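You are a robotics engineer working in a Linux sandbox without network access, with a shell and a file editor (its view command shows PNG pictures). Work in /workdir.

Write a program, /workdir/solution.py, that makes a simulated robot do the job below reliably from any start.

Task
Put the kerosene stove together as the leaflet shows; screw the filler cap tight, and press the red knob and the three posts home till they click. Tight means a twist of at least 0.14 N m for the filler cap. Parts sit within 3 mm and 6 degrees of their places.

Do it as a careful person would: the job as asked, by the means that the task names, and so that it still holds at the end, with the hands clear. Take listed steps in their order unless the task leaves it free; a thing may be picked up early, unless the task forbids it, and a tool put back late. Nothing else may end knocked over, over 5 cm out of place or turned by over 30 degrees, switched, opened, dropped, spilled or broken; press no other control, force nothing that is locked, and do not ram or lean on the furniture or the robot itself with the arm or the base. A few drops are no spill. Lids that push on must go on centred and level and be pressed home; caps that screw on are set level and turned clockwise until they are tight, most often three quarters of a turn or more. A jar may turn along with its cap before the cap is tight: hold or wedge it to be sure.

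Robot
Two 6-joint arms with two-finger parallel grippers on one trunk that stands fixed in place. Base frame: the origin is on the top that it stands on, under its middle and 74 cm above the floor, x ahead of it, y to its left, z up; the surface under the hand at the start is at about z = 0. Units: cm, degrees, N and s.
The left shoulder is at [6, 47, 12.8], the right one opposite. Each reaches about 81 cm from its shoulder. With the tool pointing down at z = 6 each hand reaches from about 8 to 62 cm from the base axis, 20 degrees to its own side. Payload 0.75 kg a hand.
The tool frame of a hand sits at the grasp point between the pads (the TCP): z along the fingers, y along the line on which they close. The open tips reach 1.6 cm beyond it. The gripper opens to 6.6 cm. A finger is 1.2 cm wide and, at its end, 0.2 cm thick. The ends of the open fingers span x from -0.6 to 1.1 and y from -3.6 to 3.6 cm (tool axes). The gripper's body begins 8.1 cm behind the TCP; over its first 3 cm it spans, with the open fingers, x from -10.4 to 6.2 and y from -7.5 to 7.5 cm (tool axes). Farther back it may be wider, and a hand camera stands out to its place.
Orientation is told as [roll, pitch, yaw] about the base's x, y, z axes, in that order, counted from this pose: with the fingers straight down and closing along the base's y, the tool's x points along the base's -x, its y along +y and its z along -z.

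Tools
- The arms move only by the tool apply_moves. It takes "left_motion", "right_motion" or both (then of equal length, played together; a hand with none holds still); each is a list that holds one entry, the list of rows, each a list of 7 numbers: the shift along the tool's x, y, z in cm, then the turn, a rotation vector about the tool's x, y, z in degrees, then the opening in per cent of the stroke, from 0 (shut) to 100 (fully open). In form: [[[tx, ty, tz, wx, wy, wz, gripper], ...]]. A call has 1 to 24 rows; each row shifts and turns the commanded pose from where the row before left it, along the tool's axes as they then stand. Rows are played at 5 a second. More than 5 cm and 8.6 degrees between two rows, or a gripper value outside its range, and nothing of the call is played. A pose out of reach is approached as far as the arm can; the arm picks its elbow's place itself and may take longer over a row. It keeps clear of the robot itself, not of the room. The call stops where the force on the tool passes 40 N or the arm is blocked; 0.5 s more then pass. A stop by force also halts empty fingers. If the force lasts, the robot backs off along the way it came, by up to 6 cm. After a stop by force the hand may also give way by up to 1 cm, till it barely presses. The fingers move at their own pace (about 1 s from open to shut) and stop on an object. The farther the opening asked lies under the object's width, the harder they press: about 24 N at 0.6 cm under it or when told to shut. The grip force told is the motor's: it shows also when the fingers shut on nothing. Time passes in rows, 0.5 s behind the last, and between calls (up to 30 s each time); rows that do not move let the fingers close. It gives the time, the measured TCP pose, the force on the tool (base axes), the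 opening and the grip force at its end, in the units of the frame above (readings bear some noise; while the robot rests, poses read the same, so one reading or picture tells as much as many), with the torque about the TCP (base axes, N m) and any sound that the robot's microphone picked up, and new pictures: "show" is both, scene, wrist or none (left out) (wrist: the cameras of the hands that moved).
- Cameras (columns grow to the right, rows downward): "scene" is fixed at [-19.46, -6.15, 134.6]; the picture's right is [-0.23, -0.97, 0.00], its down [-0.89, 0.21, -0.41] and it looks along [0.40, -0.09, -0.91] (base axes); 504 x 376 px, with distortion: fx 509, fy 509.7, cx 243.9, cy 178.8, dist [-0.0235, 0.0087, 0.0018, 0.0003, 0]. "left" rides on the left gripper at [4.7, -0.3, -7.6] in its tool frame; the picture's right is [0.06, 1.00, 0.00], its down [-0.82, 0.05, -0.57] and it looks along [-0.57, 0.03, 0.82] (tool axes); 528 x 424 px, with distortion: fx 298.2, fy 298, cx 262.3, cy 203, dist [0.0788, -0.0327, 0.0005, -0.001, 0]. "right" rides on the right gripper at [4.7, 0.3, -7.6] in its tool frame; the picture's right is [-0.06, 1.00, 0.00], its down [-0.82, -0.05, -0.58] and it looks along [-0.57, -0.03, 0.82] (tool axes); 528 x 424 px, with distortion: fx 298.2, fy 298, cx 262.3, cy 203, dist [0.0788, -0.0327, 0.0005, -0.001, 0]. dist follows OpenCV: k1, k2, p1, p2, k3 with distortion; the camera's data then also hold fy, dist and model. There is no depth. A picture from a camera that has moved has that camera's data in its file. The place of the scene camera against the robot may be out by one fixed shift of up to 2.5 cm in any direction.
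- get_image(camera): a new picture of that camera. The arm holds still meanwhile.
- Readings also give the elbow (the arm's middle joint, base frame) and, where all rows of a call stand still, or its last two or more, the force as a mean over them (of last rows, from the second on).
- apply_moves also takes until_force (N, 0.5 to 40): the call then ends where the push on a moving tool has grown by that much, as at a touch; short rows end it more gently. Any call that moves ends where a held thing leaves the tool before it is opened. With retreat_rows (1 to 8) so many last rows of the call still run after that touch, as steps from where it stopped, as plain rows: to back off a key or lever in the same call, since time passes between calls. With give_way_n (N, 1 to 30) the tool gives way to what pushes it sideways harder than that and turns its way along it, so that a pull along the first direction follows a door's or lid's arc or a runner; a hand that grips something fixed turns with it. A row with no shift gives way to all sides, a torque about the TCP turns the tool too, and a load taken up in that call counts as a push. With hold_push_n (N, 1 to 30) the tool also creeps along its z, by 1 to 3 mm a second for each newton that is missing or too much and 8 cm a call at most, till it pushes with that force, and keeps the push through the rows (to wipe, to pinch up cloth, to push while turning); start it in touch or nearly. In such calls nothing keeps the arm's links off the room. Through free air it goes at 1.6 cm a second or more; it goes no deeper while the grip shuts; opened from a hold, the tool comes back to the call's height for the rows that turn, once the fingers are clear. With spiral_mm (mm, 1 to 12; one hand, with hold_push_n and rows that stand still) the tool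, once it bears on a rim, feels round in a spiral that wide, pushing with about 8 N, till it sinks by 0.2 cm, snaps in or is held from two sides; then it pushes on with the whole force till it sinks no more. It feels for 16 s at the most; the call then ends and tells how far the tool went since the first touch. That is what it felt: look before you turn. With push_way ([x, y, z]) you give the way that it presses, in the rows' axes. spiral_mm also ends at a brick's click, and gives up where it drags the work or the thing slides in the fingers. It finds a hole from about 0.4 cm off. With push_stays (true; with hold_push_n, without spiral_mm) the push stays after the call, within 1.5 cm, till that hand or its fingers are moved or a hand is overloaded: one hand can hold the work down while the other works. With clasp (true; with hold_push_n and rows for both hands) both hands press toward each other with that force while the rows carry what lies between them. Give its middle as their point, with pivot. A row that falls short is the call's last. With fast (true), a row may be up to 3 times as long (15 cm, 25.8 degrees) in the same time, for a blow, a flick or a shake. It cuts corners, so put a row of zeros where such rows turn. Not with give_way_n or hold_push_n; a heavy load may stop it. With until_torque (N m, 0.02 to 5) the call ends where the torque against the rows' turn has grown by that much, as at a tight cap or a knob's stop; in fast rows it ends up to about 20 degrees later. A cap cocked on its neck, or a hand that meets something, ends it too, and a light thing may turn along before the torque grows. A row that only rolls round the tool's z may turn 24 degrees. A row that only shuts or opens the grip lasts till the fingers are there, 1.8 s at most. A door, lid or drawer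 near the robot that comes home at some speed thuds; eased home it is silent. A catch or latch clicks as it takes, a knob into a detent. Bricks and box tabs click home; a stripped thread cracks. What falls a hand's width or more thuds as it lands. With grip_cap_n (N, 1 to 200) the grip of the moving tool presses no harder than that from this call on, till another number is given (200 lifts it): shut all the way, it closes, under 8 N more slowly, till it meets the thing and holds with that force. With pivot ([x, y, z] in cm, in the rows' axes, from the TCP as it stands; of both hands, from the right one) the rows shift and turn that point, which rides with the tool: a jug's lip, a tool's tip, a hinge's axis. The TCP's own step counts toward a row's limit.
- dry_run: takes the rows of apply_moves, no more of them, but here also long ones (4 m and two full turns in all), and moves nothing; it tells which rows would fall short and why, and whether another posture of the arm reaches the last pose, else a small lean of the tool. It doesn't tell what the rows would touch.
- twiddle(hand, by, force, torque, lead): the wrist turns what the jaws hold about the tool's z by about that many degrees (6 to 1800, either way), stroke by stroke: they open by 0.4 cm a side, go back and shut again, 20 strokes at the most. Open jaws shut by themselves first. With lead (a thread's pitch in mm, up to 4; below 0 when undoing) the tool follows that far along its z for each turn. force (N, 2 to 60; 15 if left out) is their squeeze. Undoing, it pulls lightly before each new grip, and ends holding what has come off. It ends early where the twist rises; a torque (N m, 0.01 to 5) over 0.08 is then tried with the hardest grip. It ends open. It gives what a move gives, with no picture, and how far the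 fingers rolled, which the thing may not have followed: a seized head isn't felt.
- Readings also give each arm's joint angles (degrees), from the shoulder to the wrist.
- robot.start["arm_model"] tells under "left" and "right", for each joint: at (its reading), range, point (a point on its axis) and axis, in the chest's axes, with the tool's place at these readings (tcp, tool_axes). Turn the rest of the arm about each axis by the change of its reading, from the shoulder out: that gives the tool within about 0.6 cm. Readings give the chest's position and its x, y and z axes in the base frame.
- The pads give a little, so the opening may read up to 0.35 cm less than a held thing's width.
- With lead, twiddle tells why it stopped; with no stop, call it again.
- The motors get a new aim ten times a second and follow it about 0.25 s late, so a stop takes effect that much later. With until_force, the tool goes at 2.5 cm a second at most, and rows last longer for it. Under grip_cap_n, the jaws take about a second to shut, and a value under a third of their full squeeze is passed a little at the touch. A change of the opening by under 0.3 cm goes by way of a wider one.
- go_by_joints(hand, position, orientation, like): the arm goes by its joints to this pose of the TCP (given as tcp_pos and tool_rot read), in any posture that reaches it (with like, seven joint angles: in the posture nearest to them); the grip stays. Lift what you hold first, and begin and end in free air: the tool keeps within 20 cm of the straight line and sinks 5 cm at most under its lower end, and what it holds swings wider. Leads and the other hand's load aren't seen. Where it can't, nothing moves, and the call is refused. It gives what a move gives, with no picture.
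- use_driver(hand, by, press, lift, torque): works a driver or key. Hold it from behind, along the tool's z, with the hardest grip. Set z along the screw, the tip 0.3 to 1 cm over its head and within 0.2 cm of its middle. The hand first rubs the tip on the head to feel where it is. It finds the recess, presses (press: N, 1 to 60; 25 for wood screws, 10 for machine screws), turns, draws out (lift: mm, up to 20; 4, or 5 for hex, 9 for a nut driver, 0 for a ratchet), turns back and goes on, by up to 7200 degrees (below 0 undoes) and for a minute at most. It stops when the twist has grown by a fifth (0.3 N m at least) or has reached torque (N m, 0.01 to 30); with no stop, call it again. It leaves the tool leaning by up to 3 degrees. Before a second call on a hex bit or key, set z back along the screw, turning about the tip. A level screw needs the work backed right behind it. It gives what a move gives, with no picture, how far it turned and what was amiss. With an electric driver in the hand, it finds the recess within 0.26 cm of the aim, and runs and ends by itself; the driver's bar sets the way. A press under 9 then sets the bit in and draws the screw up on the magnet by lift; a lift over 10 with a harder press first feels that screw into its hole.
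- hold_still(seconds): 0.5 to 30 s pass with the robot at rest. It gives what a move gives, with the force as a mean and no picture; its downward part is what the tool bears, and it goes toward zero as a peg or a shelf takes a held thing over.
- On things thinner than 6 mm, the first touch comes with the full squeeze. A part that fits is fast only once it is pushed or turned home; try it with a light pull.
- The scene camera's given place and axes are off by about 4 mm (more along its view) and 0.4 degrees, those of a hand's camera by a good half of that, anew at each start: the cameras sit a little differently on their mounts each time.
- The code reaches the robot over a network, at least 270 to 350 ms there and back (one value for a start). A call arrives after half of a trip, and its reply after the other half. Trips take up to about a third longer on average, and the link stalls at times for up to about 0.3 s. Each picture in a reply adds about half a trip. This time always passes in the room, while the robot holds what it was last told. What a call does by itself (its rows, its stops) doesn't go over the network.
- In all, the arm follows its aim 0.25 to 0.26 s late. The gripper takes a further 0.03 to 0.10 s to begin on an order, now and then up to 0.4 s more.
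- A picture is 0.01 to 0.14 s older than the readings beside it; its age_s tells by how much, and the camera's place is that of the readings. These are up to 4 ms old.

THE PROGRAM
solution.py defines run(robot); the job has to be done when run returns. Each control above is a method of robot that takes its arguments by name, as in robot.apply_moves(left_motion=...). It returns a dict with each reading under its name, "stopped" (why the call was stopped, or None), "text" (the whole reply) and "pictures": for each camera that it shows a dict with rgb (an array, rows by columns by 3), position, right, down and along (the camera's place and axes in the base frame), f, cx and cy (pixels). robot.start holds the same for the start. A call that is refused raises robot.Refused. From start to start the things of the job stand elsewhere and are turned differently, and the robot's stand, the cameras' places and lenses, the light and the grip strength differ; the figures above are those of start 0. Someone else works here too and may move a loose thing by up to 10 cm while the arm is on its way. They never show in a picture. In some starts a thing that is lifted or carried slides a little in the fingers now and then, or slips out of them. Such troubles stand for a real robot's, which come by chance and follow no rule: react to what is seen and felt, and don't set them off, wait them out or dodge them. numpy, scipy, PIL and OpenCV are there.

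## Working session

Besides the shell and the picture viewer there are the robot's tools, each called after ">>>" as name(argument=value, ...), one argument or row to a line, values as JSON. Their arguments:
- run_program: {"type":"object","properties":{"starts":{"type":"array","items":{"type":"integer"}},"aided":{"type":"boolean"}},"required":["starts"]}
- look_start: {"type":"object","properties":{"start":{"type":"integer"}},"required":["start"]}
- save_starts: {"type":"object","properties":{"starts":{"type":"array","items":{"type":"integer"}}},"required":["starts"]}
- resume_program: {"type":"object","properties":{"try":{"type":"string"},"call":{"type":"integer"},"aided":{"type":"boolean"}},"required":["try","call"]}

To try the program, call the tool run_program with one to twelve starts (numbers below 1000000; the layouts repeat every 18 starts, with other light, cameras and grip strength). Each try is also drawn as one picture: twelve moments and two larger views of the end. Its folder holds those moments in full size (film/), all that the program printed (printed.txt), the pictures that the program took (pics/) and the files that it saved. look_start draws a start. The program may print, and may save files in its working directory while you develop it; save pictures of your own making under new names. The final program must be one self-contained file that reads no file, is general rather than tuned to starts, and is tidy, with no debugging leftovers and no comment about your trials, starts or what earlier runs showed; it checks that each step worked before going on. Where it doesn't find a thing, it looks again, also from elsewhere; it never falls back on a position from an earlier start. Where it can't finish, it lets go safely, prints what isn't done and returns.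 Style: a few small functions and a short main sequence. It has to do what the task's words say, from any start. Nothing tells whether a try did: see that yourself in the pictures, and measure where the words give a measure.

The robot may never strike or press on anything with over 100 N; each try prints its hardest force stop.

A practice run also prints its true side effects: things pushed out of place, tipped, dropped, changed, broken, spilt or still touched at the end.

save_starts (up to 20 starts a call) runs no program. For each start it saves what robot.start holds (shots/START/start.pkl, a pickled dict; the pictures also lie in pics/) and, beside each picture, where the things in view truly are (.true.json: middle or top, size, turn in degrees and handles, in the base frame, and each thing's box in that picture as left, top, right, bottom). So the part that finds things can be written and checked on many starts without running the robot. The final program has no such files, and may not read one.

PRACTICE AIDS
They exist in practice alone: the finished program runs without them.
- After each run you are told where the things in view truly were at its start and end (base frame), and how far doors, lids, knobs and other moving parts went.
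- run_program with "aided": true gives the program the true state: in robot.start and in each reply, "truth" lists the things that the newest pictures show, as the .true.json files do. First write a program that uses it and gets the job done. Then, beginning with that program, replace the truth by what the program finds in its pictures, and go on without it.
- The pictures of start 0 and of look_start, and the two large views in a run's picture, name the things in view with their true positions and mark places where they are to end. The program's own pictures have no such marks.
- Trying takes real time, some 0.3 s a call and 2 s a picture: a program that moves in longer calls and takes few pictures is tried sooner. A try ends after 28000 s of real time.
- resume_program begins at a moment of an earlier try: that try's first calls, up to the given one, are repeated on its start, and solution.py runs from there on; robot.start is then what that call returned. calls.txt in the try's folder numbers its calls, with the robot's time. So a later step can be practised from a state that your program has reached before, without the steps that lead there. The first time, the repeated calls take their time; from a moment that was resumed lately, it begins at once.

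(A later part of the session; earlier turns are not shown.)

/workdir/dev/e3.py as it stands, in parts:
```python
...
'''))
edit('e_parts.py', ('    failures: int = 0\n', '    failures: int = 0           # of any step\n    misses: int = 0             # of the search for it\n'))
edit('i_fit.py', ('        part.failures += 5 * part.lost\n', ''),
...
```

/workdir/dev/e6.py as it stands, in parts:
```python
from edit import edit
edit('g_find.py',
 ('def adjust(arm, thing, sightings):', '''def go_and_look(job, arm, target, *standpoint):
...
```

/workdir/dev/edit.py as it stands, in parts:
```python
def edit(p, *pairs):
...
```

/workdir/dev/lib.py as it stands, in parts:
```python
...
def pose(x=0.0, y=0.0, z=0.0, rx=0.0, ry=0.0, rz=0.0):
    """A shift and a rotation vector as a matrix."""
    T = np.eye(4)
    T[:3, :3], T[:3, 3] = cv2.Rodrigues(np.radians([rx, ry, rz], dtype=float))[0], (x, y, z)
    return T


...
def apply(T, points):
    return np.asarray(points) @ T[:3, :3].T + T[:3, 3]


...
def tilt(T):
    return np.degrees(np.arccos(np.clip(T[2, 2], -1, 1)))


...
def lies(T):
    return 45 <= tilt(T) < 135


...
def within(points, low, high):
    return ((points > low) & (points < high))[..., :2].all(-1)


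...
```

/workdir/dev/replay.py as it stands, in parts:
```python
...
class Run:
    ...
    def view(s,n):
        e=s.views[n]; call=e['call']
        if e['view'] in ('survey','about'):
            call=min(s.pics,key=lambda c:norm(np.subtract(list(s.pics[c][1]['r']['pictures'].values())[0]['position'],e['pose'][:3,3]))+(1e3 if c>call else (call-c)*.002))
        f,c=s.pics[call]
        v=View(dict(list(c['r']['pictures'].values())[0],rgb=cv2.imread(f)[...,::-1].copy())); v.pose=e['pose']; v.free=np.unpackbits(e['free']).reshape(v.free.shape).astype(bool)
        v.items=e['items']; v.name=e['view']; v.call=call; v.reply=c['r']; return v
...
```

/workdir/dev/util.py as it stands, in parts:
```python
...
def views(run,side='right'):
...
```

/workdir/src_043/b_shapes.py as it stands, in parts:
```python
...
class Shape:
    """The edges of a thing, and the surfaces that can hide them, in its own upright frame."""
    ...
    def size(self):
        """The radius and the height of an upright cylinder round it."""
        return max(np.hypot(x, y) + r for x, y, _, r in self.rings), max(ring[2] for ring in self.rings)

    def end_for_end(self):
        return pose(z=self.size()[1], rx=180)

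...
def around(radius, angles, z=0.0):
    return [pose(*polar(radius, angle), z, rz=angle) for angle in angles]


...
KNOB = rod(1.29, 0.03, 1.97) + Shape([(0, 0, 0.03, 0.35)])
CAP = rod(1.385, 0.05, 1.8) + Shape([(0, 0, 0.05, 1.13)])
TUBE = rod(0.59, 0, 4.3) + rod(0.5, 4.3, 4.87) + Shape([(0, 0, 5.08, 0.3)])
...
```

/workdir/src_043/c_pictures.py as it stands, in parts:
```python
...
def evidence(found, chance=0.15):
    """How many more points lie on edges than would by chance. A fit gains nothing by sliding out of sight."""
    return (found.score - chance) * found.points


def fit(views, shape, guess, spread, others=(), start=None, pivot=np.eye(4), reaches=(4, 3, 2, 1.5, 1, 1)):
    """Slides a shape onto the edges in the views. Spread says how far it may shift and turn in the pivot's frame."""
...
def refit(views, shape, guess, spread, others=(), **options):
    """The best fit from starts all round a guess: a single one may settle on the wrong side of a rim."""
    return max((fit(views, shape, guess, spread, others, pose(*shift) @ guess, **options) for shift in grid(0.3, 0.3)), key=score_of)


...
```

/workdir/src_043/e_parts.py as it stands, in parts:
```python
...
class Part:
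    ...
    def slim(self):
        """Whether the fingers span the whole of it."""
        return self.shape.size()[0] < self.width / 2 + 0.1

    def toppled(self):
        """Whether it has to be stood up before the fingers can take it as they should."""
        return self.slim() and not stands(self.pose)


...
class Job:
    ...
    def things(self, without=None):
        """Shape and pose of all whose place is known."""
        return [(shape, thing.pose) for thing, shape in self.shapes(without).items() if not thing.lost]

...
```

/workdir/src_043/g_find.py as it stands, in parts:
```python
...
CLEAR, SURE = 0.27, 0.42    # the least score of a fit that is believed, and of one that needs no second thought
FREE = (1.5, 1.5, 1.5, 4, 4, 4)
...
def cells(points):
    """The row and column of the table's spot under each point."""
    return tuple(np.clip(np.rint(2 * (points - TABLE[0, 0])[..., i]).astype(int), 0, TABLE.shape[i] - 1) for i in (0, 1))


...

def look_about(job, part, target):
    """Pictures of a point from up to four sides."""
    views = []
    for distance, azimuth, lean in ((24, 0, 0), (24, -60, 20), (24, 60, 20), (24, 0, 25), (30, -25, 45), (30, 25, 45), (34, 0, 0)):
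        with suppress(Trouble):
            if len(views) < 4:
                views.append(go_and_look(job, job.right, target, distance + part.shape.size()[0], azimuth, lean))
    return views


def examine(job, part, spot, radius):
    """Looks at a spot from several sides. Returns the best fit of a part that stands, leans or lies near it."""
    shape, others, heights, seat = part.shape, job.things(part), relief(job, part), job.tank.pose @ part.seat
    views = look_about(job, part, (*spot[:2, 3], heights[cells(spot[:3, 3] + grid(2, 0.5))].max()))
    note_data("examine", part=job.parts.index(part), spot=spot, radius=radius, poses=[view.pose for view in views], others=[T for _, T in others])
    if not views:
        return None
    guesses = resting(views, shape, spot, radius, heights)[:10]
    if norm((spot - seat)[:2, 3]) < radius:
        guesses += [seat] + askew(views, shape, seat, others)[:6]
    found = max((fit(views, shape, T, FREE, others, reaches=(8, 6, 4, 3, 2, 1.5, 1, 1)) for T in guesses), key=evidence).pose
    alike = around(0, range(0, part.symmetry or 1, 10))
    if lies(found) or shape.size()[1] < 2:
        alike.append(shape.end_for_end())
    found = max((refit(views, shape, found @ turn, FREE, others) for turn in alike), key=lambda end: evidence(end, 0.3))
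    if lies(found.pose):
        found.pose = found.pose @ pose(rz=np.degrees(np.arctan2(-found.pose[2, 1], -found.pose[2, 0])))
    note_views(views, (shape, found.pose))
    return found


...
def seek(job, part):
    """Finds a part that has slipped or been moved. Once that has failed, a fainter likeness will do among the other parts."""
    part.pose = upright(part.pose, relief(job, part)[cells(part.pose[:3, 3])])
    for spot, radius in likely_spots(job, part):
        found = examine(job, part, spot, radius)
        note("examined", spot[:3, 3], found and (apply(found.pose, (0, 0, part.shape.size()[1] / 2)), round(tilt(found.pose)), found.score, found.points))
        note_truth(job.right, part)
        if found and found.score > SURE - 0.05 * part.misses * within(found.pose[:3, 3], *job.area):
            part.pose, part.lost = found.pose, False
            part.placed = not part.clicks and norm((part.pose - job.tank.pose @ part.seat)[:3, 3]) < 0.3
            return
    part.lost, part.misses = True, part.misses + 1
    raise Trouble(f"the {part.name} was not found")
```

```bash
cd /workdir; for s in 5 8 11 14; do echo == $s; grep -E "DROP|examined|TROUBLE|DONE|GAVE|Error" runs/044_start$s/log.txt | grep -v "on purpose" | sed -E 's/np.float64\(([0-9.]{4})[0-9]*\)/\1/; s/array//' | cut -c1-130; done; for s in 1 3; do grep -E "DONE|GAVE|Error" runs/044_start$s/log.txt; done
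```

```text
== 5
[70 147] DROP knob 0.73 [ 27.99 -30.15   8.92] 0.24
[87 182] examined [ 27.99 -30.15   0.  ] (([ 28.12, -31.38,   1.02]), 2, 0.60, 251)
[108 229] DONE knob 1
[117 251] DROP cap  0.91 [ 26.89 -14.5    9.55] 0.35
[133 282] examined [ 26.89 -14.5    4.9 ] (([ 26.02, -16.25,   5.85]), 1, 0.59, 256)
[159 338] DONE cap  1
[167 361] DROP tube 0.74 [ 32.74 -13.79  10.02] 0.42
[184 393] examined [ 32.74 -13.79   4.9 ] (([ 31.04, -11.14,   7.55]), 0, 0.56, 367)
[207 445] DONE tube 1
[215 468] DROP tube 0.26 [23.77  2.31 14.36] 0.32
[231 498] examined [23.77  2.31  2.14] (([23.38,  2.62,  4.94]), 1, 0.51, 323)
[256 557] DONE tube 1
[264 580] DROP post 0.53 [31.46 -7.13  5.99] 0.34
[281 618] examined [31.46 -7.13  0.  ] (([37.13, -6.83, -0.18]), 95, 0.47, 238)
[323 770] TROUBLE the post is not where it was
[339 805] examined [ 16.03 -13.83   0.  ] (([ 10.88, -14.61,   0.62]), 90, 0.44, 464)
[385 932] DONE post 2
[395 963] DROP post 0.72 [ 28.52 -10.49  26.76] 35.95
[410 992] examined [ 28.52 -10.49   4.95] (([ 35.86, -12.54,  11.62]), 1, 0.54, 346)
[435 1062] DONE post 1
== 8
[70 143] DROP knob 0.81 [ 28.84 -32.43  10.26] 0.33
[87 176] examined [ 28.84 -32.43   4.95] (([ 28.23, -30.98,   6.14]), 22, 0.33, 243)
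[133 263] examined [ 29.03 -30.85   4.95] (([ 27.93, -30.68,   6.06]), 29, 0.32, 240)
[133 263] examined [ 19.  -47.5   0. ] None
[133 263] TROUBLE the knob was not found
[148 299] examined [ 29.03 -30.85   5.38] (([ 27.9 , -30.65,   6.07]), 27, 0.31, 239)
[194 387] examined [ 28.78 -30.4    5.38] (([ 28.17, -30.93,   6.17]), 23, 0.32, 238)
[194 387] examined [ 19.  -47.5   0. ] None
[194 387] TROUBLE the knob was not found
[209 422] examined [ 28.78 -30.4    6.36] (([ 27.91, -30.65,   6.02]), 29, 0.34, 238)
[212 438] TROUBLE the knob is not where it was
[228 473] examined [ 28.38 -30.63   6.36] (([ 28.12, -30.91,   6.15]), 23, 0.34, 237)
[231 488] TROUBLE the knob is not where it was
[247 522] examined [ 28.33 -30.59   6.36] (([ 27.9 , -30.22,   5.68]), 28, 0.33, 214)
[254 546] TROUBLE the fingers missed the knob
[265 572] TROUBLE the fingers missed the knob
[272 591] TROUBLE the knob is not where it was
[288 626] examined [ 28.15 -30.49   5.38] (([ 29.09, -30.23,   6.08]), 25, 0.34, 220)
[292 644] TROUBLE the knob is not where it was
[292 644] GAVE UP knob the knob is not where it was
[304 674] DROP cap  0.56 [ 21.85 -22.26   9.74] 0.7
[321 707] examined [ 21.85 -22.26   0.  ] (([ 19.58, -24.63,   1.43]), 88, 0.53, 365)
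[338 755] TROUBLE the arm was stopped
[390 858] TROUBLE the cap  has not gone home
[401 873] TROUBLE the cap  has not gone home
[411 888] TROUBLE the cap  has not gone home
[421 902] TROUBLE the cap  has not gone home
[454 962] TROUBLE the cap  has not gone home
[467 980] TROUBLE the cap  has not gone home
[478 997] TROUBLE the cap  has not gone home
[478 997] GAVE UP cap  the cap  has not gone home
[497 1039] DROP tube 0.32 [28.21 -9.69  5.7 ] 0.22
[514 1072] examined [28.21 -9.69  0.  ] (([28.5 , -8.26,  0.63]), 89, 0.50, 288)
[573 1219] DONE tube 1
[582 1246] DROP tube 0.85 [ 30.29 -16.62  11.85] 0.07
[599 1278] examined [ 30.29 -16.62   4.9 ] (([ 36.19, -20.54,   7.58]), 1, 0.48, 245)
[622 1331] DONE tube 1
[630 1352] DROP post 0.59 [ 34.45 -10.71   7.45] 0.42
[647 1384] examined [ 34.45 -10.71   0.  ] (([34.98, -3.96,  0.58]), 91, 0.54, 431)
[694 1510] DONE post 1
[703 1534] DROP post 0.84 [ 25.38 -21.1   27.45] 12.36
[719 1566] examined [ 25.38 -21.1    4.9 ] (([ 17.09, -25.41,   0.71]), 90, 0.51, 319)
[740 1640] TROUBLE the post is not where it was
[756 1671] examined [ 18.01 -11.98   0.  ] (([ 15.51, -15.46,   0.49]), 90, 0.50, 472)
[763 1715] TROUBLE the fingers missed the post
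[769 1754] TROUBLE the post is not where it was
[785 1791] examined [  9.31 -17.87   0.  ] (([  9.3 , -10.69,   0.35]), 89, 0.45, 419)
[830 1906] DONE post 4
== 11
[73 149] DROP knob 0.26 [ 26.63 -37.85   4.09] 0.27
[90 191] examined [ 26.63 -37.85   0.  ] (([ 26.03, -39.07,   0.94]), 1, 0.48, 252)
[111 235] DONE knob 1
[119 258] DROP cap  0.73 [ 25.4  -14.78   8.65] 0.38
[135 288] examined [ 25.4  -14.78   4.95] (([ 23.26, -15.75,   0.86]), 178, 0.52, 302)
[190 435] TROUBLE the cap  has not gone home
[200 450] TROUBLE the cap  has not gone home
[212 467] TROUBLE the cap  has not gone home
[227 488] TROUBLE the cap  has not gone home
[236 501] TROUBLE the cap  has not gone home
[268 561] TROUBLE the cap  has not gone home
[283 583] TROUBLE the cap  has not gone home
[296 602] TROUBLE the cap  has not gone home
[296 602] GAVE UP cap  the cap  has not gone home
[317 648] DROP tube 0.49 [ 32.28 -11.57   9.97] 0.46
[334 681] examined [ 32.28 -11.57   4.9 ] (([ 33.3 , -18.41,   9.08]), 55, 0.26, 290)
[410 826] examined [30.5 -9.5  0. ] (([ 29.75, -11.44,   5.21]), 132, 0.27, 216)
[423 857] examined [33. -9.  0.] (([ 34.24, -10.33,   7.14]), 36, 0.21, 365)
[435 887] examined [30.    3.    2.15] (([31.4 ,  5.91,  3.78]), 127, 0.41, 225)
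[448 921] examined [26.    8.    2.15] (([25.93,  5.75,  4.18]), 53, 0.32, 322)
[460 953] examined [25.5   3.    2.15] (([26.65,  5.59,  4.15]), 53, 0.40, 335)
[460 953] TROUBLE the tube was not found
[476 992] examined [ 32.28 -11.57   4.9 ] (([ 33.27, -18.59,   9.2 ]), 55, 0.30, 286)
[552 1141] examined [31.  -9.5  0. ] (([ 29.84, -11.22,   6.63]), 108, 0.24, 282)
[565 1173] examined [33.5 -8.5  0. ] (([31.69, -7.26,  2.4 ]), 90, 0.27, 323)
[578 1206] examined [26.    8.    2.15] (([26.12,  6.17,  3.73]), 128, 0.32, 212)
[591 1238] examined [30.    3.    2.15] (([31.55,  5.25,  4.11]), 51, 0.34, 306)
[605 1273] examined [31.5   5.5   2.15] (([30.81,  5.78,  4.04]), 52, 0.31, 334)
[605 1273] TROUBLE the tube was not found
[621 1310] examined [ 32.28 -11.57   4.9 ] (([ 33.23, -18.61,   9.19]), 54, 0.29, 279)
[697 1457] examined [31.  -9.5  0. ] (([ 29.95, -11.36,   5.15]), 132, 0.28, 213)
[710 1489] examined [33.5 -8.5  0. ] (([ 31.24, -11.42,   7.52]), 37, 0.23, 359)
[723 1521] examined [26.    8.    2.15] (([25.88,  6.26,  4.43]), 111, 0.35, 250)
[730 1552] TROUBLE the fingers missed the tube
[737 1576] TROUBLE the tube is not where it was
[752 1610] examined [26.11  4.34  5.58] (([27.17,  5.43,  4.06]), 53, 0.29, 336)
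[829 1754] examined [30.5 -9.5  0. ] (([ 30.16, -11.76,   5.29]), 131, 0.28, 202)
[842 1786] examined [26.    8.    2.15] (([25.96,  6.08,  4.65]), 73, 0.30, 356)
[855 1819] examined [33. -9.  0.] (([ 34.41, -10.35,   7.08]), 37, 0.23, 365)
[865 1845] examined [26.5  10.5   2.15] (([26.14, 11.25,  4.57]), 108, 0.29, 172)
[879 1878] examined [31.5   5.5   2.15] (([31.37,  5.81,  3.71]), 130, 0.40, 221)
[879 1878] TROUBLE the tube lies where the fingers cannot take it
[882 1893] TROUBLE the tube lies where the fingers cannot take it
[885 1903] TROUBLE the tube lies where the fingers cannot take it
[887 1911] TROUBLE the tube lies where the fingers cannot take it
[887 1911] GAVE UP tube the tube lies where the fingers cannot take it
[897 1941] DROP tube 0.86 [ 31.12 -16.63  10.56] 0.23
[914 1974] examined [ 31.12 -16.63   4.9 ] (([ 32.19, -16.12,   5.69]), 89, 0.45, 253)
[917 1998] TROUBLE the tube is not where it was
[933 2031] examined [ 31.57 -13.65   4.9 ] (([ 25.82, -19.96,   8.64]), 4, 0.31, 271)
[1009 2172] examined [31.  -9.5  0. ] (([ 29.76, -11.36,   5.14]), 132, 0.26, 214)
[1022 2203] examined [33.5 -9.   0. ] (([32.23, -7.69,  5.84]), 93, 0.24, 355)
[1034 2232] examined [30.    3.    2.15] (([31.63,  5.17,  4.25]), 54, 0.33, 309)
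[1047 2266] examined [26.    8.    2.15] (([26.79, 10.84,  3.69]), 129, 0.34, 206)
[1059 2296] examined [25.5   3.    2.15] (([26.77,  5.87,  3.81]), 126, 0.42, 227)
[1063 2315] TROUBLE the tube is not where it was
[1070 2338] TROUBLE the tube is not where it was
[1086 2373] examined [25.37  1.53  2.14] (([26.69,  5.61,  4.15]), 53, 0.39, 333)
[1163 2518] examined [32.5 -9.   0. ] (([ 30.04, -11.59,   5.22]), 129, 0.30, 213)
[1176 2549] examined [30.  -9.5  0. ] (([31.66, -8.52,  2.05]), 91, 0.37, 209)
[1189 2581] examined [26.    8.    2.15] (([26.74, 10.92,  3.82]), 127, 0.37, 225)
[1202 2613] examined [30.    3.    2.15] (([31.39,  5.77,  3.83]), 127, 0.41, 228)
[1215 2645] examined [25.5   3.    2.15] (([26.63,  5.5 ,  4.16]), 52, 0.40, 335)
[1215 2645] TROUBLE the tube was not found
[1230 2682] examined [25.37  1.53  2.14] (([31.42,  5.53,  4.15]), 54, 0.39, 297)
[1270 2782] TROUBLE the tube is not where it was
[1286 2815] examined [ 26.81 -23.85   4.9 ] (([ 31.1 , -16.73,   7.11]), 26, 0.36, 289)
[1363 2964] examined [ 18.5 -26.5   0. ] (([ 18.67, -27.16,   2.19]), 124, 0.33, 272)
[1376 2995] examined [30.5 -9.5  0. ] (([ 30.69, -11.35,   4.89]), 130, 0.36, 162)
[1389 3026] examined [33. -9.  0.] (([32.32, -7.62,  5.83]), 89, 0.24, 290)
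[1402 3057] examined [ 32.5 -29.5   0. ] (([ 35.48, -31.89,   4.24]), 71, 0.18, 358)
[1411 3082] examined [ 55.5 -36.5   0. ] (([ 57.16, -37.38,   2.74]), 4, 0.26, 276)
[1411 3082] TROUBLE the tube was not found
[1426 3116] examined [ 26.81 -23.85   4.9 ] (([ 31.1 , -17.07,   7.23]), 27, 0.33, 301)
[1429 3132] TROUBLE the tube is not where it was
[1445 3166] examined [ 32.27 -17.06   4.9 ] (([ 31.35, -16.13,   7.95]), 25, 0.27, 350)
[1522 3318] examined [ 18.5 -26.5   0. ] (([ 18.43, -26.76,   0.76]), 92, 0.34, 289)
[1525 3336] TROUBLE the tube is not where it was
[1525 3336] GAVE UP tube the tube is not where it was
[1537 3366] DROP post 0.39 [36.58 -8.21  6.21] 1.16
[1554 3399] examined [36.58 -8.21  2.15] (([30.19, -2.4 ,  2.76]), 91, 0.24, 405)
[1630 3569] examined [27.5  -7.5   2.15] (([27.41, -7.74,  2.89]), 88, 0.39, 380)
[1644 3608] examined [31. -8.  0.] (([28.57, -8.01,  2.84]), 91, 0.42, 366)
[1650 3651] TROUBLE the arm was stopped
[1657 3692] TROUBLE the post is not where it was
[1664 3738] TROUBLE the post is not where it was
[1672 3781] TROUBLE the arm was stopped
[1681 3824] TROUBLE the arm was stopped
[1688 3866] TROUBLE the post is not where it was
[1704 3901] examined [28.78 -7.08  0.  ] (([27.44, -7.7 ,  2.84]), 88, 0.39, 389)
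[1781 4073] examined [27.5  -7.5   2.15] (([27.43, -7.7 ,  2.85]), 88, 0.39, 384)
[1795 4111] examined [31.5 -8.   0. ] (([29.67, -8.29,  2.82]), 89, 0.43, 342)
[1801 4155] TROUBLE the arm was stopped
[1810 4200] TROUBLE the arm was stopped
[1810 4200] GAVE UP post the arm was stopped
== 14
[70 150] DROP knob 0.77 [ 28.51 -27.92   9.23] 0.21
[87 184] examined [ 28.51 -27.92   0.  ] (([ 28.36, -29.38,   1.06]), 2, 0.64, 251)
[109 233] DONE knob 1
[117 257] DROP cap  0.65 [ 26.27 -18.92   9.93] 0.25
[134 291] examined [ 26.27 -18.92   4.9 ] (([ 25.75, -20.77,   5.89]), 3, 0.71, 262)
[159 343] DONE cap  1
[167 365] DROP tube 0.96 [ 35.32 -15.93   9.79] 0.06
[184 397] examined [ 35.32 -15.93   6.6 ] (([ 32.73, -11.65,   5.55]), 88, 0.53, 286)
[248 556] DONE tube 1
[256 578] DROP tube 0.42 [29.9  -4.9   5.27] 0.25
[273 613] examined [29.9 -4.9  0. ] (([29.6 , -2.7 ,  4.75]), 4, 0.50, 368)
[296 666] DONE tube 1
[305 691] DROP post 0.87 [36.13 -9.94  9.83] 0.16
[321 723] examined [36.13 -9.94  6.19] (([35.9, -8.7, 11.6]), 0, 0.50, 564)
[346 790] DONE post 1
[354 813] DROP post 0.53 [30.79 -6.89 24.18] 10.16
[370 846] examined [30.79 -6.89  0.  ] (([36.29, -1.06,  4.  ]), 64, 0.24, 425)
[442 999] examined [24.    9.    2.15] (([22.58,  8.22,  2.03]), 92, 0.36, 213)
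[448 1020] examined [24.   11.5   2.15] (([24.01,  9.02,  6.27]), 120, 0.25, 187)
[460 1049] examined [24.    4.    2.15] (([22.24,  2.88,  1.52]), 89, 0.31, 38)
[473 1086] examined [ 30. -27.   0.] (([ 29.3 , -26.9 ,   1.52]), 87, 0.23, 400)
[473 1086] TROUBLE the post was not found
[488 1125] examined [30.79 -6.89  0.  ] (([37.61, -0.62,  2.33]), 91, 0.24, 370)
[560 1281] examined [24.    9.    2.15] (([22.6 ,  8.29,  2.02]), 92, 0.34, 183)
[573 1315] examined [31.  -7.5  0. ] (([28.47, -4.88,  1.87]), 90, 0.38, 430)
[577 1354] TROUBLE the post is not where it was
[587 1404] TROUBLE the fingers missed the post
[593 1446] TROUBLE the post is not where it was
[609 1481] examined [31.49 -3.7   0.  ] (([34.62, -1.52,  4.2 ]), 102, 0.25, 427)
[678 1631] examined [24.5   9.5   2.15] (([24.34,  8.75,  6.77]), 79, 0.23, 347)
[690 1662] examined [27.5 -9.5  0. ] (([28.06, -9.28, 10.02]), 89, 0.20, 454)
[697 1686] examined [24.5  12.    2.15] (([26.54, 11.49,  9.54]), 40, 0.21, 261)
[709 1713] examined [29.5 -8.   0. ] (([28.7 , -4.46,  1.88]), 93, 0.38, 441)
[712 1750] TROUBLE the post is not where it was
[729 1785] examined [35.35 -4.84  0.  ] (([36.66,  1.61,  2.74]), 92, 0.29, 365)
[799 1933] examined [24.5   9.5   2.15] (([24.51,  7.9 ,  7.2 ]), 80, 0.22, 345)
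[806 1952] examined [24.5  12.    2.15] (([26.86, 13.26,  8.81]), 31, 0.21, 270)
[818 1979] examined [29.5 -8.   0. ] (([29.6 , -4.28,  1.67]), 84, 0.40, 363)
[822 2018] TROUBLE the post is not where it was
[839 2058] examined [23.   -3.57  2.14] (([21.1 ,  5.46,  0.06]), 91, 0.28, 374)
[906 2197] examined [24.5   9.5   2.15] (([22.89,  9.81,  1.95]), 89, 0.54, 87)
[914 2231] TROUBLE the fingers missed the post
[921 2272] TROUBLE the post is not where it was
[921 2272] GAVE UP post the post is not where it was
[110 230] DONE knob 1
[288 589] GAVE UP cap  the cap  has not gone home
[601 1258] DONE tube 2
[670 1419] DONE tube 1
[743 1603] DONE post 1
[870 1871] DONE post 1
[107 221] DONE knob 1
[203 467] DONE cap  2
[268 610] DONE tube 1
[321 726] DONE tube 1
[416 935] DONE post 1
[529 1268] DONE post 2
```

```bash
cd /workdir; for s in 1 8 11 3; do echo == $s; awk '/DROP cap/{p=1} /DROP tube/{p=0} p' runs/044_start$s/log.txt | grep -E "DROP|examined|truth|TROUBLE|grasp|place|lower|set down|found|load|view" | sed -E 's/np.float64\(([0-9.]{4})[0-9]*\)/\1/; s/array//' | cut -c1-170 | head -42; done
```

```text
== 1
[118 249] DROP cap  0.32 [ 18.63 -28.67   4.2 ] 0.15
[118 249] TROUBLE dropped on purpose
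[137 291] view 31 survey
[137 291] view 32 survey
[137 291] view 33 survey
[137 291] view 34 survey
[137 291] examined [ 18.63 -28.67   0.  ] (([ 16.92, -30.43,   0.91]), 178, 0.50, 374)
[137 291] truth []
[137 291] place [ 24.81 -31.69   6.38] 4.68
[137 291] grasp cap  cost 4.68 lean 148.38 heading -56.74 [ 16.9  -30.44   1.81]
[140 326] found 0.52 88 [-0.1  -0.14  0.   -0.    0.    0.  ]
[140 326] view 35 pre cap  0.52
[148 345] load 0.47 83 [-0.03 -0.   -0.03 -0.    4.21 -0.05] kept 0.34 slid 0.47
[150 348] set down 0.3 6.58 [1.0, 0.8, 1.9]
[151 349] set down 0.0 6.42 [-1.3, 0.8, 4.4]
[152 351] set down -0.3 6.34 [-2.9, 0.5, 9.5]
[155 356] place [ 40.37 -28.42   5.  ] 7.86
[155 356] grasp cap  cost 7.86 lean 70.0 heading -59.99 [ 24.8  -31.66   6.38]
[159 370] found 0.59 50 [-0.   -0.24 -0.05 -0.47  0.    0.  ]
[159 370] view 36 pre cap  0.59
[167 390] load 0.63 75 [ 0.04  0.   -0.01  0.24  0.19  0.01] kept 0.63 slid 0.64
[169 392] set down 0.3 4.99 [-0.5, 0.8, 1.5]
[170 394] set down 0.0 4.98 [1.7, -0.4, 2.3]
[171 395] set down -0.3 4.92 [-2.0, -0.1, 8.2]
[174 400] grasp cap  cost 3.49 lean 8.0 heading 90.01 [ 40.37 -28.38   5.  ]
[177 409] found 0.74 64 [-0.09  0.05  0.17  0.54 -0.64 -0.  ]
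[177 409] view 37 pre cap  0.74
[185 427] load 0.67 64 [-0.04  0.   -0.1   0.1  -0.3   0.  ] kept 0.67 slid 0.68
[185 427] view 38 cap  0.59 416
[187 430] load 0.7 64 [-0.03  0.   -0.04  0.09  0.15 -0.01] kept 0.7 slid 0.7
[187 430] view 39 cap  0.55 317
[189 432] load 0.64 64 [ 0.    0.    0.   -0.01 -0.08 -0.  ] kept 0.64 slid 0.64
[189 432] view 40 cap  0.53 219
[191 436] lower -0.1 1 rel [ 0.06 -0.01  0.64 -0.02 -0.08 -0.38] F [-5.0, -5.5, 17.2] w 2.65
[191 436] TROUBLE the cap  has not gone home
[195 441] load 0.67 64 [-0. -0.  0.  0.  0.  0.] kept 0.67 slid 0.67
[195 441] view 41 cap  0.58 420
[197 444] load 0.66 64 [-0.    0.   -0.01  0.03  0.02 -0.  ] kept 0.66 slid 0.66
[197 444] view 42 cap  0.56 309
[199 447] load 0.65 64 [ 0.01  0.    0.01 -0.   -0.03 -0.  ] kept 0.65 slid 0.65
[199 447] view 43 cap  0.52 220
[201 450] lower -0.1 1 rel [ 0.01  0.13  0.62  0.47 -0.44  0.29] F [-5.5, -4.9, 17.6] w 2.62
== 8
[304 674] DROP cap  0.56 [ 21.85 -22.26   9.74] 0.7
[304 674] TROUBLE dropped on purpose
[321 707] view 82 survey
[321 707] view 83 survey
[321 707] view 84 survey
[321 707] view 85 survey
[321 707] examined [ 21.85 -22.26   0.  ] (([ 19.58, -24.63,   1.43]), 88, 0.53, 365)
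[321 707] truth []
[321 707] place [ 18.64 -32.64   1.39] 6.71
[321 707] grasp cap  cost 6.71 lean 108.26 heading 41.7 [ 18.91 -25.22   1.4 ]
[325 725] found 0.59 66 [ 0.   -0.09 -0.01 -0.36  0.01  0.  ]
[325 725] view 86 pre cap  0.59
[334 750] load 0.55 65 [-0.04  0.   -0.09 -0.    2.54 -0.26] kept 0.55 slid 0.58
[336 753] set down 0.3 1.65 [-0.5, 0.7, 1.5]
[337 754] set down 0.0 1.4 [0.2, 1.2, 1.3]
[338 755] TROUBLE the arm was stopped
[343 764] load 0.56 65 [-0.01  0.   -0.03 -0.    0.81  0.23] kept 0.56 slid 0.57
[345 767] set down 0.3 1.58 [0.0, 0.1, 1.6]
[346 768] set down 0.0 1.27 [-0.6, -0.1, 1.0]
[347 770] set down -0.3 1.23 [-0.6, -3.7, 7.3]
[350 774] place [ 40.74 -23.36   5.  ] 6.19
[350 774] grasp cap  cost 6.19 lean 60.0 heading 135.56 [ 16.64 -14.56   1.39]
[353 786] found 0.49 65 [ 0.02 -0.19  0.09  0.2   0.    0.  ]
[353 786] view 87 pre cap  0.49
[361 805] load 0.66 64 [ 0.07 -0.    0.04  0.09  0.46  0.03] kept 0.66 slid 0.67
[363 808] set down 0.3 5.17 [0.7, 0.8, 3.0]
[364 810] set down 0.0 5.16 [-0.1, -0.8, 4.2]
[365 811] set down -0.3 5.15 [-1.6, -1.5, 9.4]
[368 816] grasp cap  cost 3.74 lean 0.0 heading 89.91 [ 40.77 -23.32   5.  ]
[372 826] found 0.71 63 [ 0.04 -0.05  0.28 -0.19 -0.71 -0.  ]
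[372 826] view 88 pre cap  0.71
[379 843] load 0.54 64 [-0.01  0.   -0.18  0.03 -0.34  0.  ] kept 0.54 slid 0.57
[379 843] view 89 cap  0.52 388
[381 846] load 0.55 64 [-0.02  0.   -0.04  0.03  0.34  0.  ] kept 0.55 slid 0.57
[381 846] view 90 cap  0.51 322
[383 848] load 0.55 64 [-0.01  0.   -0.   -0.02  0.08  0.  ] kept 0.55 slid 0.55
[383 848] view 91 cap  0.42 205
[390 858] lower -0.1 1 rel [-0.08  0.08  0.58  0.35  0.08  0.02] F [-3.4, -3.2, 15.0] w 2.67
[390 858] TROUBLE the cap  has not gone home
[394 863] load 0.6 64 [ 0.    0.   -0.01  0.08 -0.13  0.  ] kept 0.6 slid 0.6
[394 863] view 92 cap  0.55 436
[396 866] load 0.57 64 [-0.01 -0.    0.01  0.01  0.56 -0.  ] kept 0.57 slid 0.57
== 11
[119 258] DROP cap  0.73 [ 25.4  -14.78   8.65] 0.38
[119 258] TROUBLE dropped on purpose
[135 288] view 32 survey
[135 288] view 33 survey
[135 288] view 34 survey
[135 288] view 35 survey
[135 288] examined [ 25.4  -14.78   4.95] (([ 23.26, -15.75,   0.86]), 178, 0.52, 302)
[135 288] truth []
[135 288] place [ 32.87 -11.68   6.38] 4.93
[135 288] grasp cap  cost 4.93 lean 148.03 heading -18.77 [ 23.24 -15.78   1.76]
[138 324] found 0.48 88 [-0.03 -0.17 -0.    0.   -0.    0.  ]
[138 324] view 36 pre cap  0.48
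[146 342] load 0.45 82 [  0.07   0.    -0.09   0.01 -10.73  -0.07] kept 0.31 slid 0.45
[148 345] set down 0.3 6.69 [0.6, 0.0, 0.9]
[149 347] set down 0.0 6.66 [-1.5, -2.4, 5.3]
[152 352] place [ 41.93 -19.7    5.  ] 6.84
[152 352] grasp cap  cost 6.84 lean 60.0 heading 0.47 [ 33.04 -11.76   6.38]
[156 368] found 0.49 66 [-0.   -1.24  0.23 -1.4   0.    0.  ]
[156 368] view 37 pre cap  0.49
[164 386] load 0.63 48 [-0.04  0.01 -0.02 -0.07 -0.36  0.  ] kept 0.63 slid 0.64
[166 389] set down 0.3 5.34 [-3.6, -1.1, 0.4]
[167 390] set down 0.0 5.04 [-3.2, -1.0, 0.5]
[168 392] set down -0.3 4.95 [-4.9, -0.7, 3.8]
[169 393] set down -0.6 4.95 [-0.7, 0.7, 7.7]
[172 398] grasp cap  cost 3.03 lean 8.0 heading 90.47 [ 42.04 -19.57   5.  ]
[175 406] found 0.66 64 [-0.17 -0.    0.21  0.34 -1.04  0.  ]
[175 406] view 38 pre cap  0.66
[182 423] load 0.58 65 [-0.02  0.   -0.13 -0.04 -0.46 -0.01] kept 0.58 slid 0.59
[182 423] view 39 cap  0.55 426
[184 426] load 0.62 65 [-0.02  0.01 -0.04  0.05 -0.33 -0.03] kept 0.62 slid 0.61
[184 426] view 40 cap  0.52 337
[186 429] load 0.59 66 [ 0.   -0.    0.    0.04 -0.1   0.  ] kept 0.59 slid 0.59
[186 429] view 41 cap  0.48 227
[190 435] lower -0.1 1 rel [ 0.03 -0.04  0.69 -0.42  0.01 -0.05] F [-2.5, -5.0, 14.5] w 2.69
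[190 435] TROUBLE the cap  has not gone home
[194 440] load 0.6 67 [-0.01 -0.   -0.01 -0.03 -0.18  0.01] kept 0.6 slid 0.6
[194 440] view 42 cap  0.52 418
[196 443] load 0.63 66 [-0.    0.   -0.01 -0.01 -0.11 -0.01] kept 0.63 slid 0.63
[196 443] view 43 cap  0.51 329
[198 446] load 0.57 66 [ 0.01  0.    0.02  0.01 -0.07 -0.02] kept 0.57 slid 0.57
[198 446] view 44 cap  0.46 226
[200 450] lower -0.1 1 rel [ 0.02  0.01  0.65  0.07 -0.29  0.05] F [-2.6, -2.8, 13.7] w 2.69
== 3
[115 244] DROP cap  0.46 [ 27.59 -25.16   9.76] 0.17
[115 244] TROUBLE dropped on purpose
[132 277] view 32 survey
[132 277] view 33 survey
[132 277] view 34 survey
[132 277] view 35 survey
[132 277] examined [ 27.59 -25.16   4.9 ] (([ 29.8 , -25.28,   6.45]), 178, 0.58, 329)
[132 277] truth []
[132 277] place [ 33.64 -27.49   6.38] 7.47
[132 277] grasp cap  cost 7.47 lean 157.77 heading -140.5 [ 29.82 -25.26   7.35]
[135 312] found 0.35 64 [-0.12  0.13 -0.01  0.    0.    0.  ]
[135 312] view 36 pre cap  0.35
[143 330] load 0.44 82 [ 0.16  0.02 -0.18 -0.   11.84 -0.09] kept 0.3 slid 0.44
[145 334] set down 0.3 6.62 [1.3, 0.6, 2.0]
[146 335] set down 0.0 6.42 [-3.9, -1.9, 3.1]
[147 336] set down -0.3 6.38 [-3.5, -2.5, 8.2]
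[150 341] place [ 20.64 -32.64   1.39] 23.24
[150 341] grasp cap  cost 23.24 lean 120.0 heading 89.73 [ 33.66 -27.43   6.38]
[153 350] found 0.38 94 [-0.   -0.15 -0.08 -1.06  0.    0.  ]
[153 350] view 37 pre cap  0.38
[160 364] load 0.41 91 [-0.28  0.01 -0.29 -0.   -8.42 -0.07] kept 0.26 slid 0.41
[162 367] set down 0.3 1.88 [0.7, 1.8, 5.8]
[165 372] place [ 33.64 -26.59   5.  ] 4.28
[165 372] grasp cap  cost 4.28 lean 60.0 heading 135.0 [ 20.72 -32.42   1.39]
[169 387] found 0.24 50 [ 0.    0.15  1.85 -8.27  0.    0.  ]
[169 387] view 38 pre cap  0.24
[169 387] TROUBLE the cap  is not where it was
[182 417] view 39 survey
[182 417] view 40 survey
[182 417] view 41 survey
[182 417] examined [ 20.72 -32.42   0.  ] (([ 20.65, -34.33,   0.94]), 1, 0.62, 199)
[182 417] truth []
[182 417] grasp cap  cost 2.46 lean 8.0 heading -45.0 [ 20.66 -34.32   0.04]
[186 434] found 0.49 64 [-0.08  0.1  -0.01 -0.01 -0.    0.  ]
[186 434] view 42 pre cap  0.49
[194 453] load 0.56 64 [ 0.05  0.   -0.04  0.17 -0.42  0.01] kept 0.56 slid 0.56
[194 453] view 43 cap  0.59 393
[196 456] load 0.58 64 [-0.01  0.   -0.01  0.16 -0.02  0.01] kept 0.58 slid 0.58
[196 456] view 44 cap  0.55 296
[198 458] load 0.57 64 [ 0.01 -0.01  0.02  0.16 -0.08 -0.01] kept 0.57 slid 0.57
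[198 458] view 45 cap  0.51 214
[199 461] lower -0.1 1 rel [-0.06  0.04  0.14 -0.06  0.35 -0.25] F [-2.2, -2.4, 12.9] w 2.69
```

```bash
cd /workdir; python3 - <<'EOF'
import cv2, numpy as np
L=[('1',(31,35,36,37)),('8',(82,86,87,88)),('11',(32,36,37,38)),('3',(32,36,37,38))]
rows=[]
for s,ns in L:
    r=[]
    for n in ns:
        im=cv2.imread(f'runs/044_start{s}/ov/{n:03d}.jpg')
        m=(im[...,2]>200)&(im[...,1]<60)&(im[...,0]<60)
        ys,xs=np.nonzero(m); cy,cx=(int(np.median(ys)),int(np.median(xs))) if len(ys) else (600,528)
        cy=min(max(cy,130),848-130); cx=min(max(cx,130),1056-130)
        c=im[cy-130:cy+130,cx-130:cx+130].copy(); cv2.putText(c,f'{s}:{n}',(3,20),0,.7,(0,255,255),2); r.append(c)
    rows.append(np.hstack(r))
cv2.imwrite('v/a.png',np.vstack(rows))
EOF
```

```text
(no output)
```

View /workdir/v/a.png

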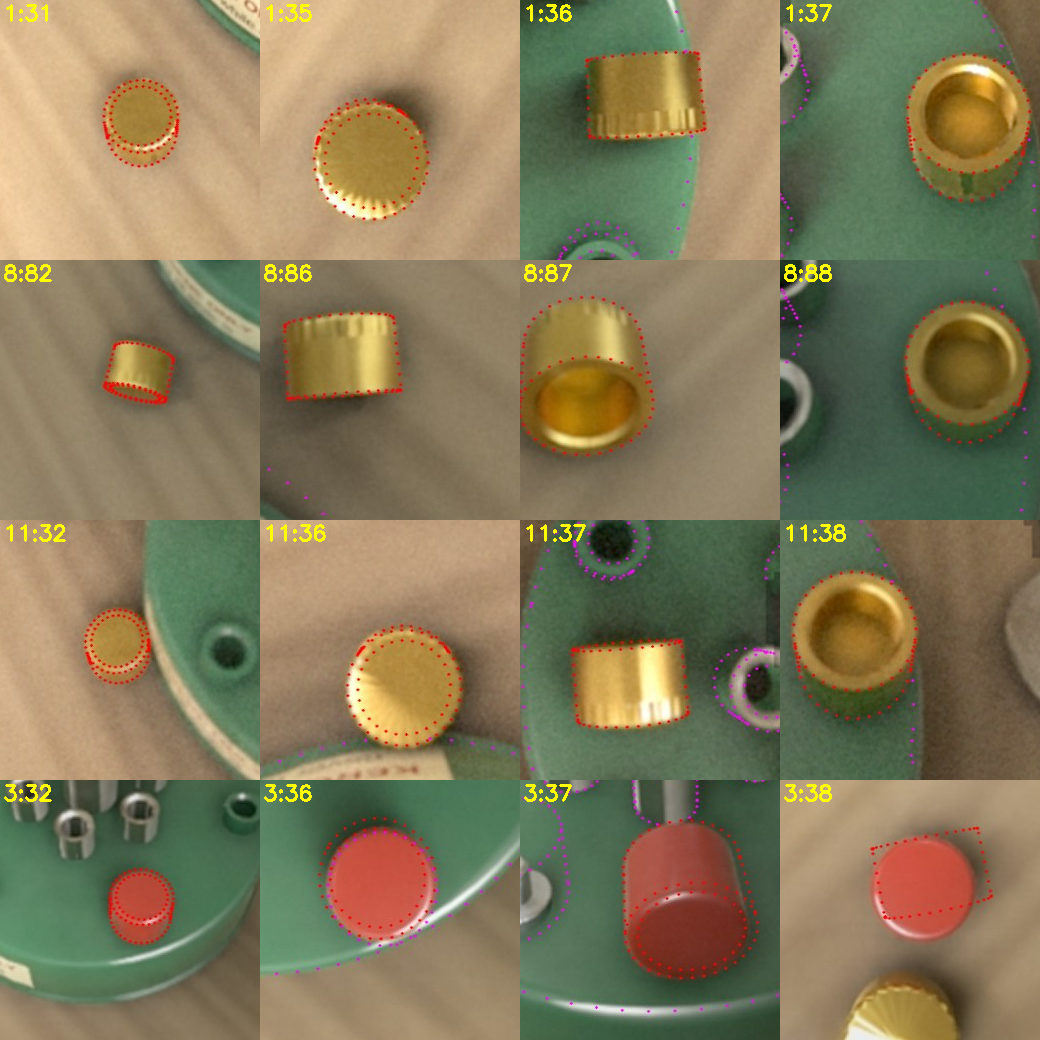

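```bash
cd /workdir; sed -n 95,174p src/c_pictures.py; cd dev; python3 - <<'EOF'
from edit import edit
edit('b_shapes.py',('Shape([(0, 0, 0.05, 1.13)])','Shape([(0, 0, 0.05, 0.98)])'))
edit('g_find.py',
('''    found = max((fit(views, shape, T, FREE, others, reaches=(8, 6, 4, 3, 2, 1.5, 1, 1)) for T in guesses), key=evidence).pose
    alike = around(0, range(0, part.symmetry or 1, 10))
    if lies(found) or shape.size()[1] < 2:
''','''    fits = [fit(views, shape, T, FREE, others, reaches=(8, 6, 4, 3, 2, 1.5, 1, 1)) for T in guesses]
    fits = [found for found in fits if not (part.slim() and buried(shape, found.pose, heights))]
    if not fits:
        return None
    found, alike = max(fits, key=evidence).pose, around(0, range(0, part.symmetry or 1, 10))
    if lies(found) or part.may_flip():
'''),
('''def look_about(job''','''def buried(shape, T, heights):
    """Whether the middle of a shape would be inside another thing, whose edges it has then been fitted to."""
    middle = apply(T, (0, 0, shape.size()[1] / 2))
    return middle[2] < heights[cells(middle)] - 0.5


def look_about(job'''),
('''Once that has failed, a fainter likeness will do among the other parts."""''','''Once that has failed, a fainter likeness will do for a large one."""'''),
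('''        if found and found.score > SURE - 0.05 * part.misses * within(found.pose[:3, 3], *job.area):''',
 '''        if found and found.score > SURE - 0.05 * part.misses * (not part.slim() and within(found.pose[:3, 3], *job.area)):'''))
edit('e_parts.py',('''    def toppled(self):''','''    def may_flip(self):
        """Whether it may have landed upside down."""
        return self.fell and self.shape.size()[1] < 2

    def toppled(self):'''))
EOF
cd ..; python3 build.py lib; cat > dev/t50.py <<'EOF'
from replay import *
import re
def examines(name):
    r=Run(name)
    for e in r.log:
        if e.get('data')=='examine' and e['part']<2 and e['poses']:
            ns=[n for n,v in r.views.items() if v['call']==e['call'] and v['view']=='survey']
            if ns: yield r,e,ns[-len(e['poses']):]
for name in sys.argv[1:]:
    seen=0
    for r,e,ns in examines(name):
        seen+=1
        if seen>3: break
        job=r.job(e['call']); part=job.parts[e['part']]; part.fell=True; views=[r.view(n) for n in ns]
        lib.look_about=lambda *a:views
        old=r.views[ns[0]]['items'][0]
        f=examine(job,part,e['spot'],e['radius'])
        ends=f and [refit(views,part.shape,f.pose@t,FREE,job.things(part)) for t in (np.eye(4),part.shape.end_for_end())]
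        print(name,e['call'],part.name,'old',apply(old,(0,0,.9)),round(tilt(old)),'new',f and (apply(f.pose,(0,0,.9)),round(tilt(f.pose)),round(f.score,2),f.points,round(float(f.pose[:3,2]@old[:3,2]))),f and [round(float(evidence(x,.3)),1) for x in ends],flush=True)
EOF
cd dev; (timeout 250 python3 t50.py 044_start1 044_start3 044_start5 040_start134 > /tmp/a.txt 2>&1 &) ; timeout 250 python3 t50.py 044_start11 044_start14 044_start8; sleep 2; cat /tmp/a.txt
```

```text
    def votes(self, shape, T, shifts, others=(), pitch=0.5):
        """For each shift of a shape: the edge strength under its outline, and the share of it that is in sight."""
        points, normals = self.outline(shape, T, others, pitch)
        direction = np.rint(np.arctan2(normals[:, 1], normals[:, 0]) * 12 / np.pi).astype(int) % 12
        v, u, shown = self.lookup(self.pixels(points + shifts[:, None]))
        return np.array([(self.edge_maps[direction, v, u] * shown).sum(1), shown.sum(1)]) / (len(points) + 1)

    def share(self, points):
        return self.lookup(self.pixels(points))[2].mean()


def edge_strength(dx, dy, nx, ny):
    return np.sqrt(np.maximum(((dx * nx + dy * ny) ** 2 - 2 * (dx * ny - dy * nx) ** 2).sum(-1), 0))


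@dataclass
class Fit:
    pose: np.ndarray
    score: float            # the share of the visible outline that lies on clear edges
    points: int
    weight: np.ndarray      # the inverse covariance of the pose


def score_of(found):
    return found.score


def evidence(found, chance=0.15):
    """How many more points lie on edges than would by chance. A fit gains nothing by sliding out of sight."""
    return (found.score - chance) * found.points


def fit(views, shape, guess, spread, others=(), start=None, pivot=np.eye(4), reaches=(4, 3, 2, 1.5, 1, 1)):
    """Slides a shape onto the edges in the views. Spread says how far it may shift and turn in the pivot's frame."""
    T, prior = guess if start is None else start, np.diag(1 / np.square(spread))
    for reach in reaches:
        slopes, offsets, clear = np.zeros((0, 6)), np.zeros(0), np.zeros(0)
        frame = T @ pivot
        for view in views:
            points, normals = view.outline(shape, T, others)
            shown = view.lookup(view.pixels(points))[2]
            if shown.any():
                points, normals, pixels = points[shown], normals[shown], view.pixels(points[shown])
                nudged = [view.pixels(apply(frame @ pose(*e) @ inv(frame), points)) for e in 0.01 * np.eye(6)]
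                slopes = np.r_[slopes, 100 * ((nudged - pixels) * normals).sum(-1).T]
                offsets, clear = np.c_[np.array([offsets, clear]), view.nearest_edges(pixels, normals, reach)]
        step = np.zeros(6)
        for _ in range(3):
            trust = clear / (1 + ((offsets - slopes @ step) / (0.6 * reach)) ** 2) ** 2 / 4
            weight = slopes.T @ (slopes * trust[:, None])
            step = np.linalg.solve(weight + prior, slopes.T @ (trust * offsets) - prior @ between(guess @ pivot, frame))
        T = frame @ pose(*step) @ inv(pivot)
    return Fit(T, (clear * np.exp(-0.5 * offsets ** 2)).sum() / (len(clear) + 3), len(clear), weight)


def refit(views, shape, guess, spread, others=(), **options):
    """The best fit from starts all round a guess: a single one may settle on the wrong side of a rim."""
    return max((fit(views, shape, guess, spread, others, pose(*shift) @ guess, **options) for shift in grid(0.3, 0.3)), key=score_of)


def support(views, shape, T, shifts, others=(), pitch=0.5):
    """How well the views bear out each shift of a shape. What only one of them shows counts for less."""
    strength, share = sum((view.votes(shape, T, shifts, others, pitch) for view in views), np.zeros((2, len(shifts))))
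    return strength / (share + min(0.25 * len(views), 1) + 1e-9)


def likeliest(views, shape, poses, shifts, others, pitch):
    """Each pose with its best shift, those first that the views bear out best."""
    scores = np.array([support(views, shape, T, shifts, others, pitch) for T in poses])
    return [pose(*shifts[np.argmax(scores[i])]) @ poses[i] for i in np.argsort(-scores.max(1))]


def search(views, shape, guess, radius, turns=(0,), others=(), spread=AT_REST):
    """The best fit of a shape among level shifts and turns of a guess."""
    shifts = grid(radius, max(0.012 * min(norm(view.pose[:3, 3] - guess[:3, 3]) for view in views), radius / 25))
    up = shape.footing(guess)
    starts = likeliest(views, shape, [guess @ up @ pose(rz=angle) @ inv(up) for angle in turns], shifts, others, 0.5 + radius / 10)
    return max((fit(views, shape, start, spread, others, pivot=up) for start in starts[:3]), key=score_of)


044_start11 90 knob old [ 26.03 -39.07   0.85] 1 new (array([ 26.03, -39.07,   0.85]), 1, np.float64(0.48), 252, 1) [46.2, 36.0]
044_start11 135 cap old [ 23.26 -15.75   0.86] 178 new (array([ 23.25, -15.77,   0.81]), 3, np.float64(0.61), 209, -1) [64.1, 61.9]
044_start14 87 knob old [ 28.36 -29.38   0.97] 2 new (array([ 28.36, -29.38,   0.97]), 2, np.float64(0.65), 251, 1) [88.3, 75.8]
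044_start14 134 cap old [ 25.75 -20.77   5.89] 3 new (array([ 25.75, -20.77,   5.89]), 3, np.float64(0.71), 262, 1) [107.8, 90.5]
044_start8 87 knob old [ 28.25 -30.95   6.06] 22 new (array([ 28.25, -30.95,   6.06]), 22, np.float64(0.33), 243, 1) [8.2, -1.5]
044_start8 133 knob old [ 27.97 -30.68   5.98] 29 new (array([ 28.  , -30.74,   6.  ]), 24, np.float64(0.33), 240, 1) [6.2, -3.5]
044_start8 148 knob old [ 27.93 -30.64   6.  ] 27 new (array([ 28.13, -30.71,   5.6 ]), 29, np.float64(0.33), 229, 1) [7.9, -5.4]
044_start1 86 knob old [ 22.23 -42.17   0.81] 1 new (array([ 22.23, -42.17,   0.81]), 1, np.float64(0.66), 188, 1) [67.8, 60.6]
044_start1 137 cap old [ 16.92 -30.43   0.91] 178 new (array([ 16.93, -30.42,   0.84]), 1, np.float64(0.58), 263, -1) [75.4, 63.3]
044_start3 87 knob old [ 30.4  -31.62   0.95] 1 new (array([ 30.4 , -31.62,   0.95]), 1, np.float64(0.62), 252, 1) [80.9, 67.0]
044_start3 132 cap old [ 29.8  -25.28   6.45] 178 new (array([ 20.52, -33.91,   0.9 ]), 1, np.float64(0.64), 175, -1) [58.2, 40.3]
044_start3 182 cap old [ 20.65 -34.33   0.94] 1 new (array([ 20.65, -34.33,   0.94]), 1, np.float64(0.63), 199, 1) [65.2, 47.9]
044_start5 87 knob old [ 28.12 -31.38   0.93] 2 new (array([ 28.12, -31.38,   0.93]), 2, np.float64(0.6), 251, 1) [75.7, 65.3]
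044_start5 133 cap old [ 26.02 -16.25   5.85] 1 new (array([ 26.02, -16.25,   5.85]), 1, np.float64(0.59), 257, 1) [74.2, 56.5]
040_start134 110 cap old [ 11.01 -37.45   0.91] 0 new (array([ 11.01, -37.45,   0.91]), 0, np.float64(0.51), 158, 1) [32.8, 23.4]
```

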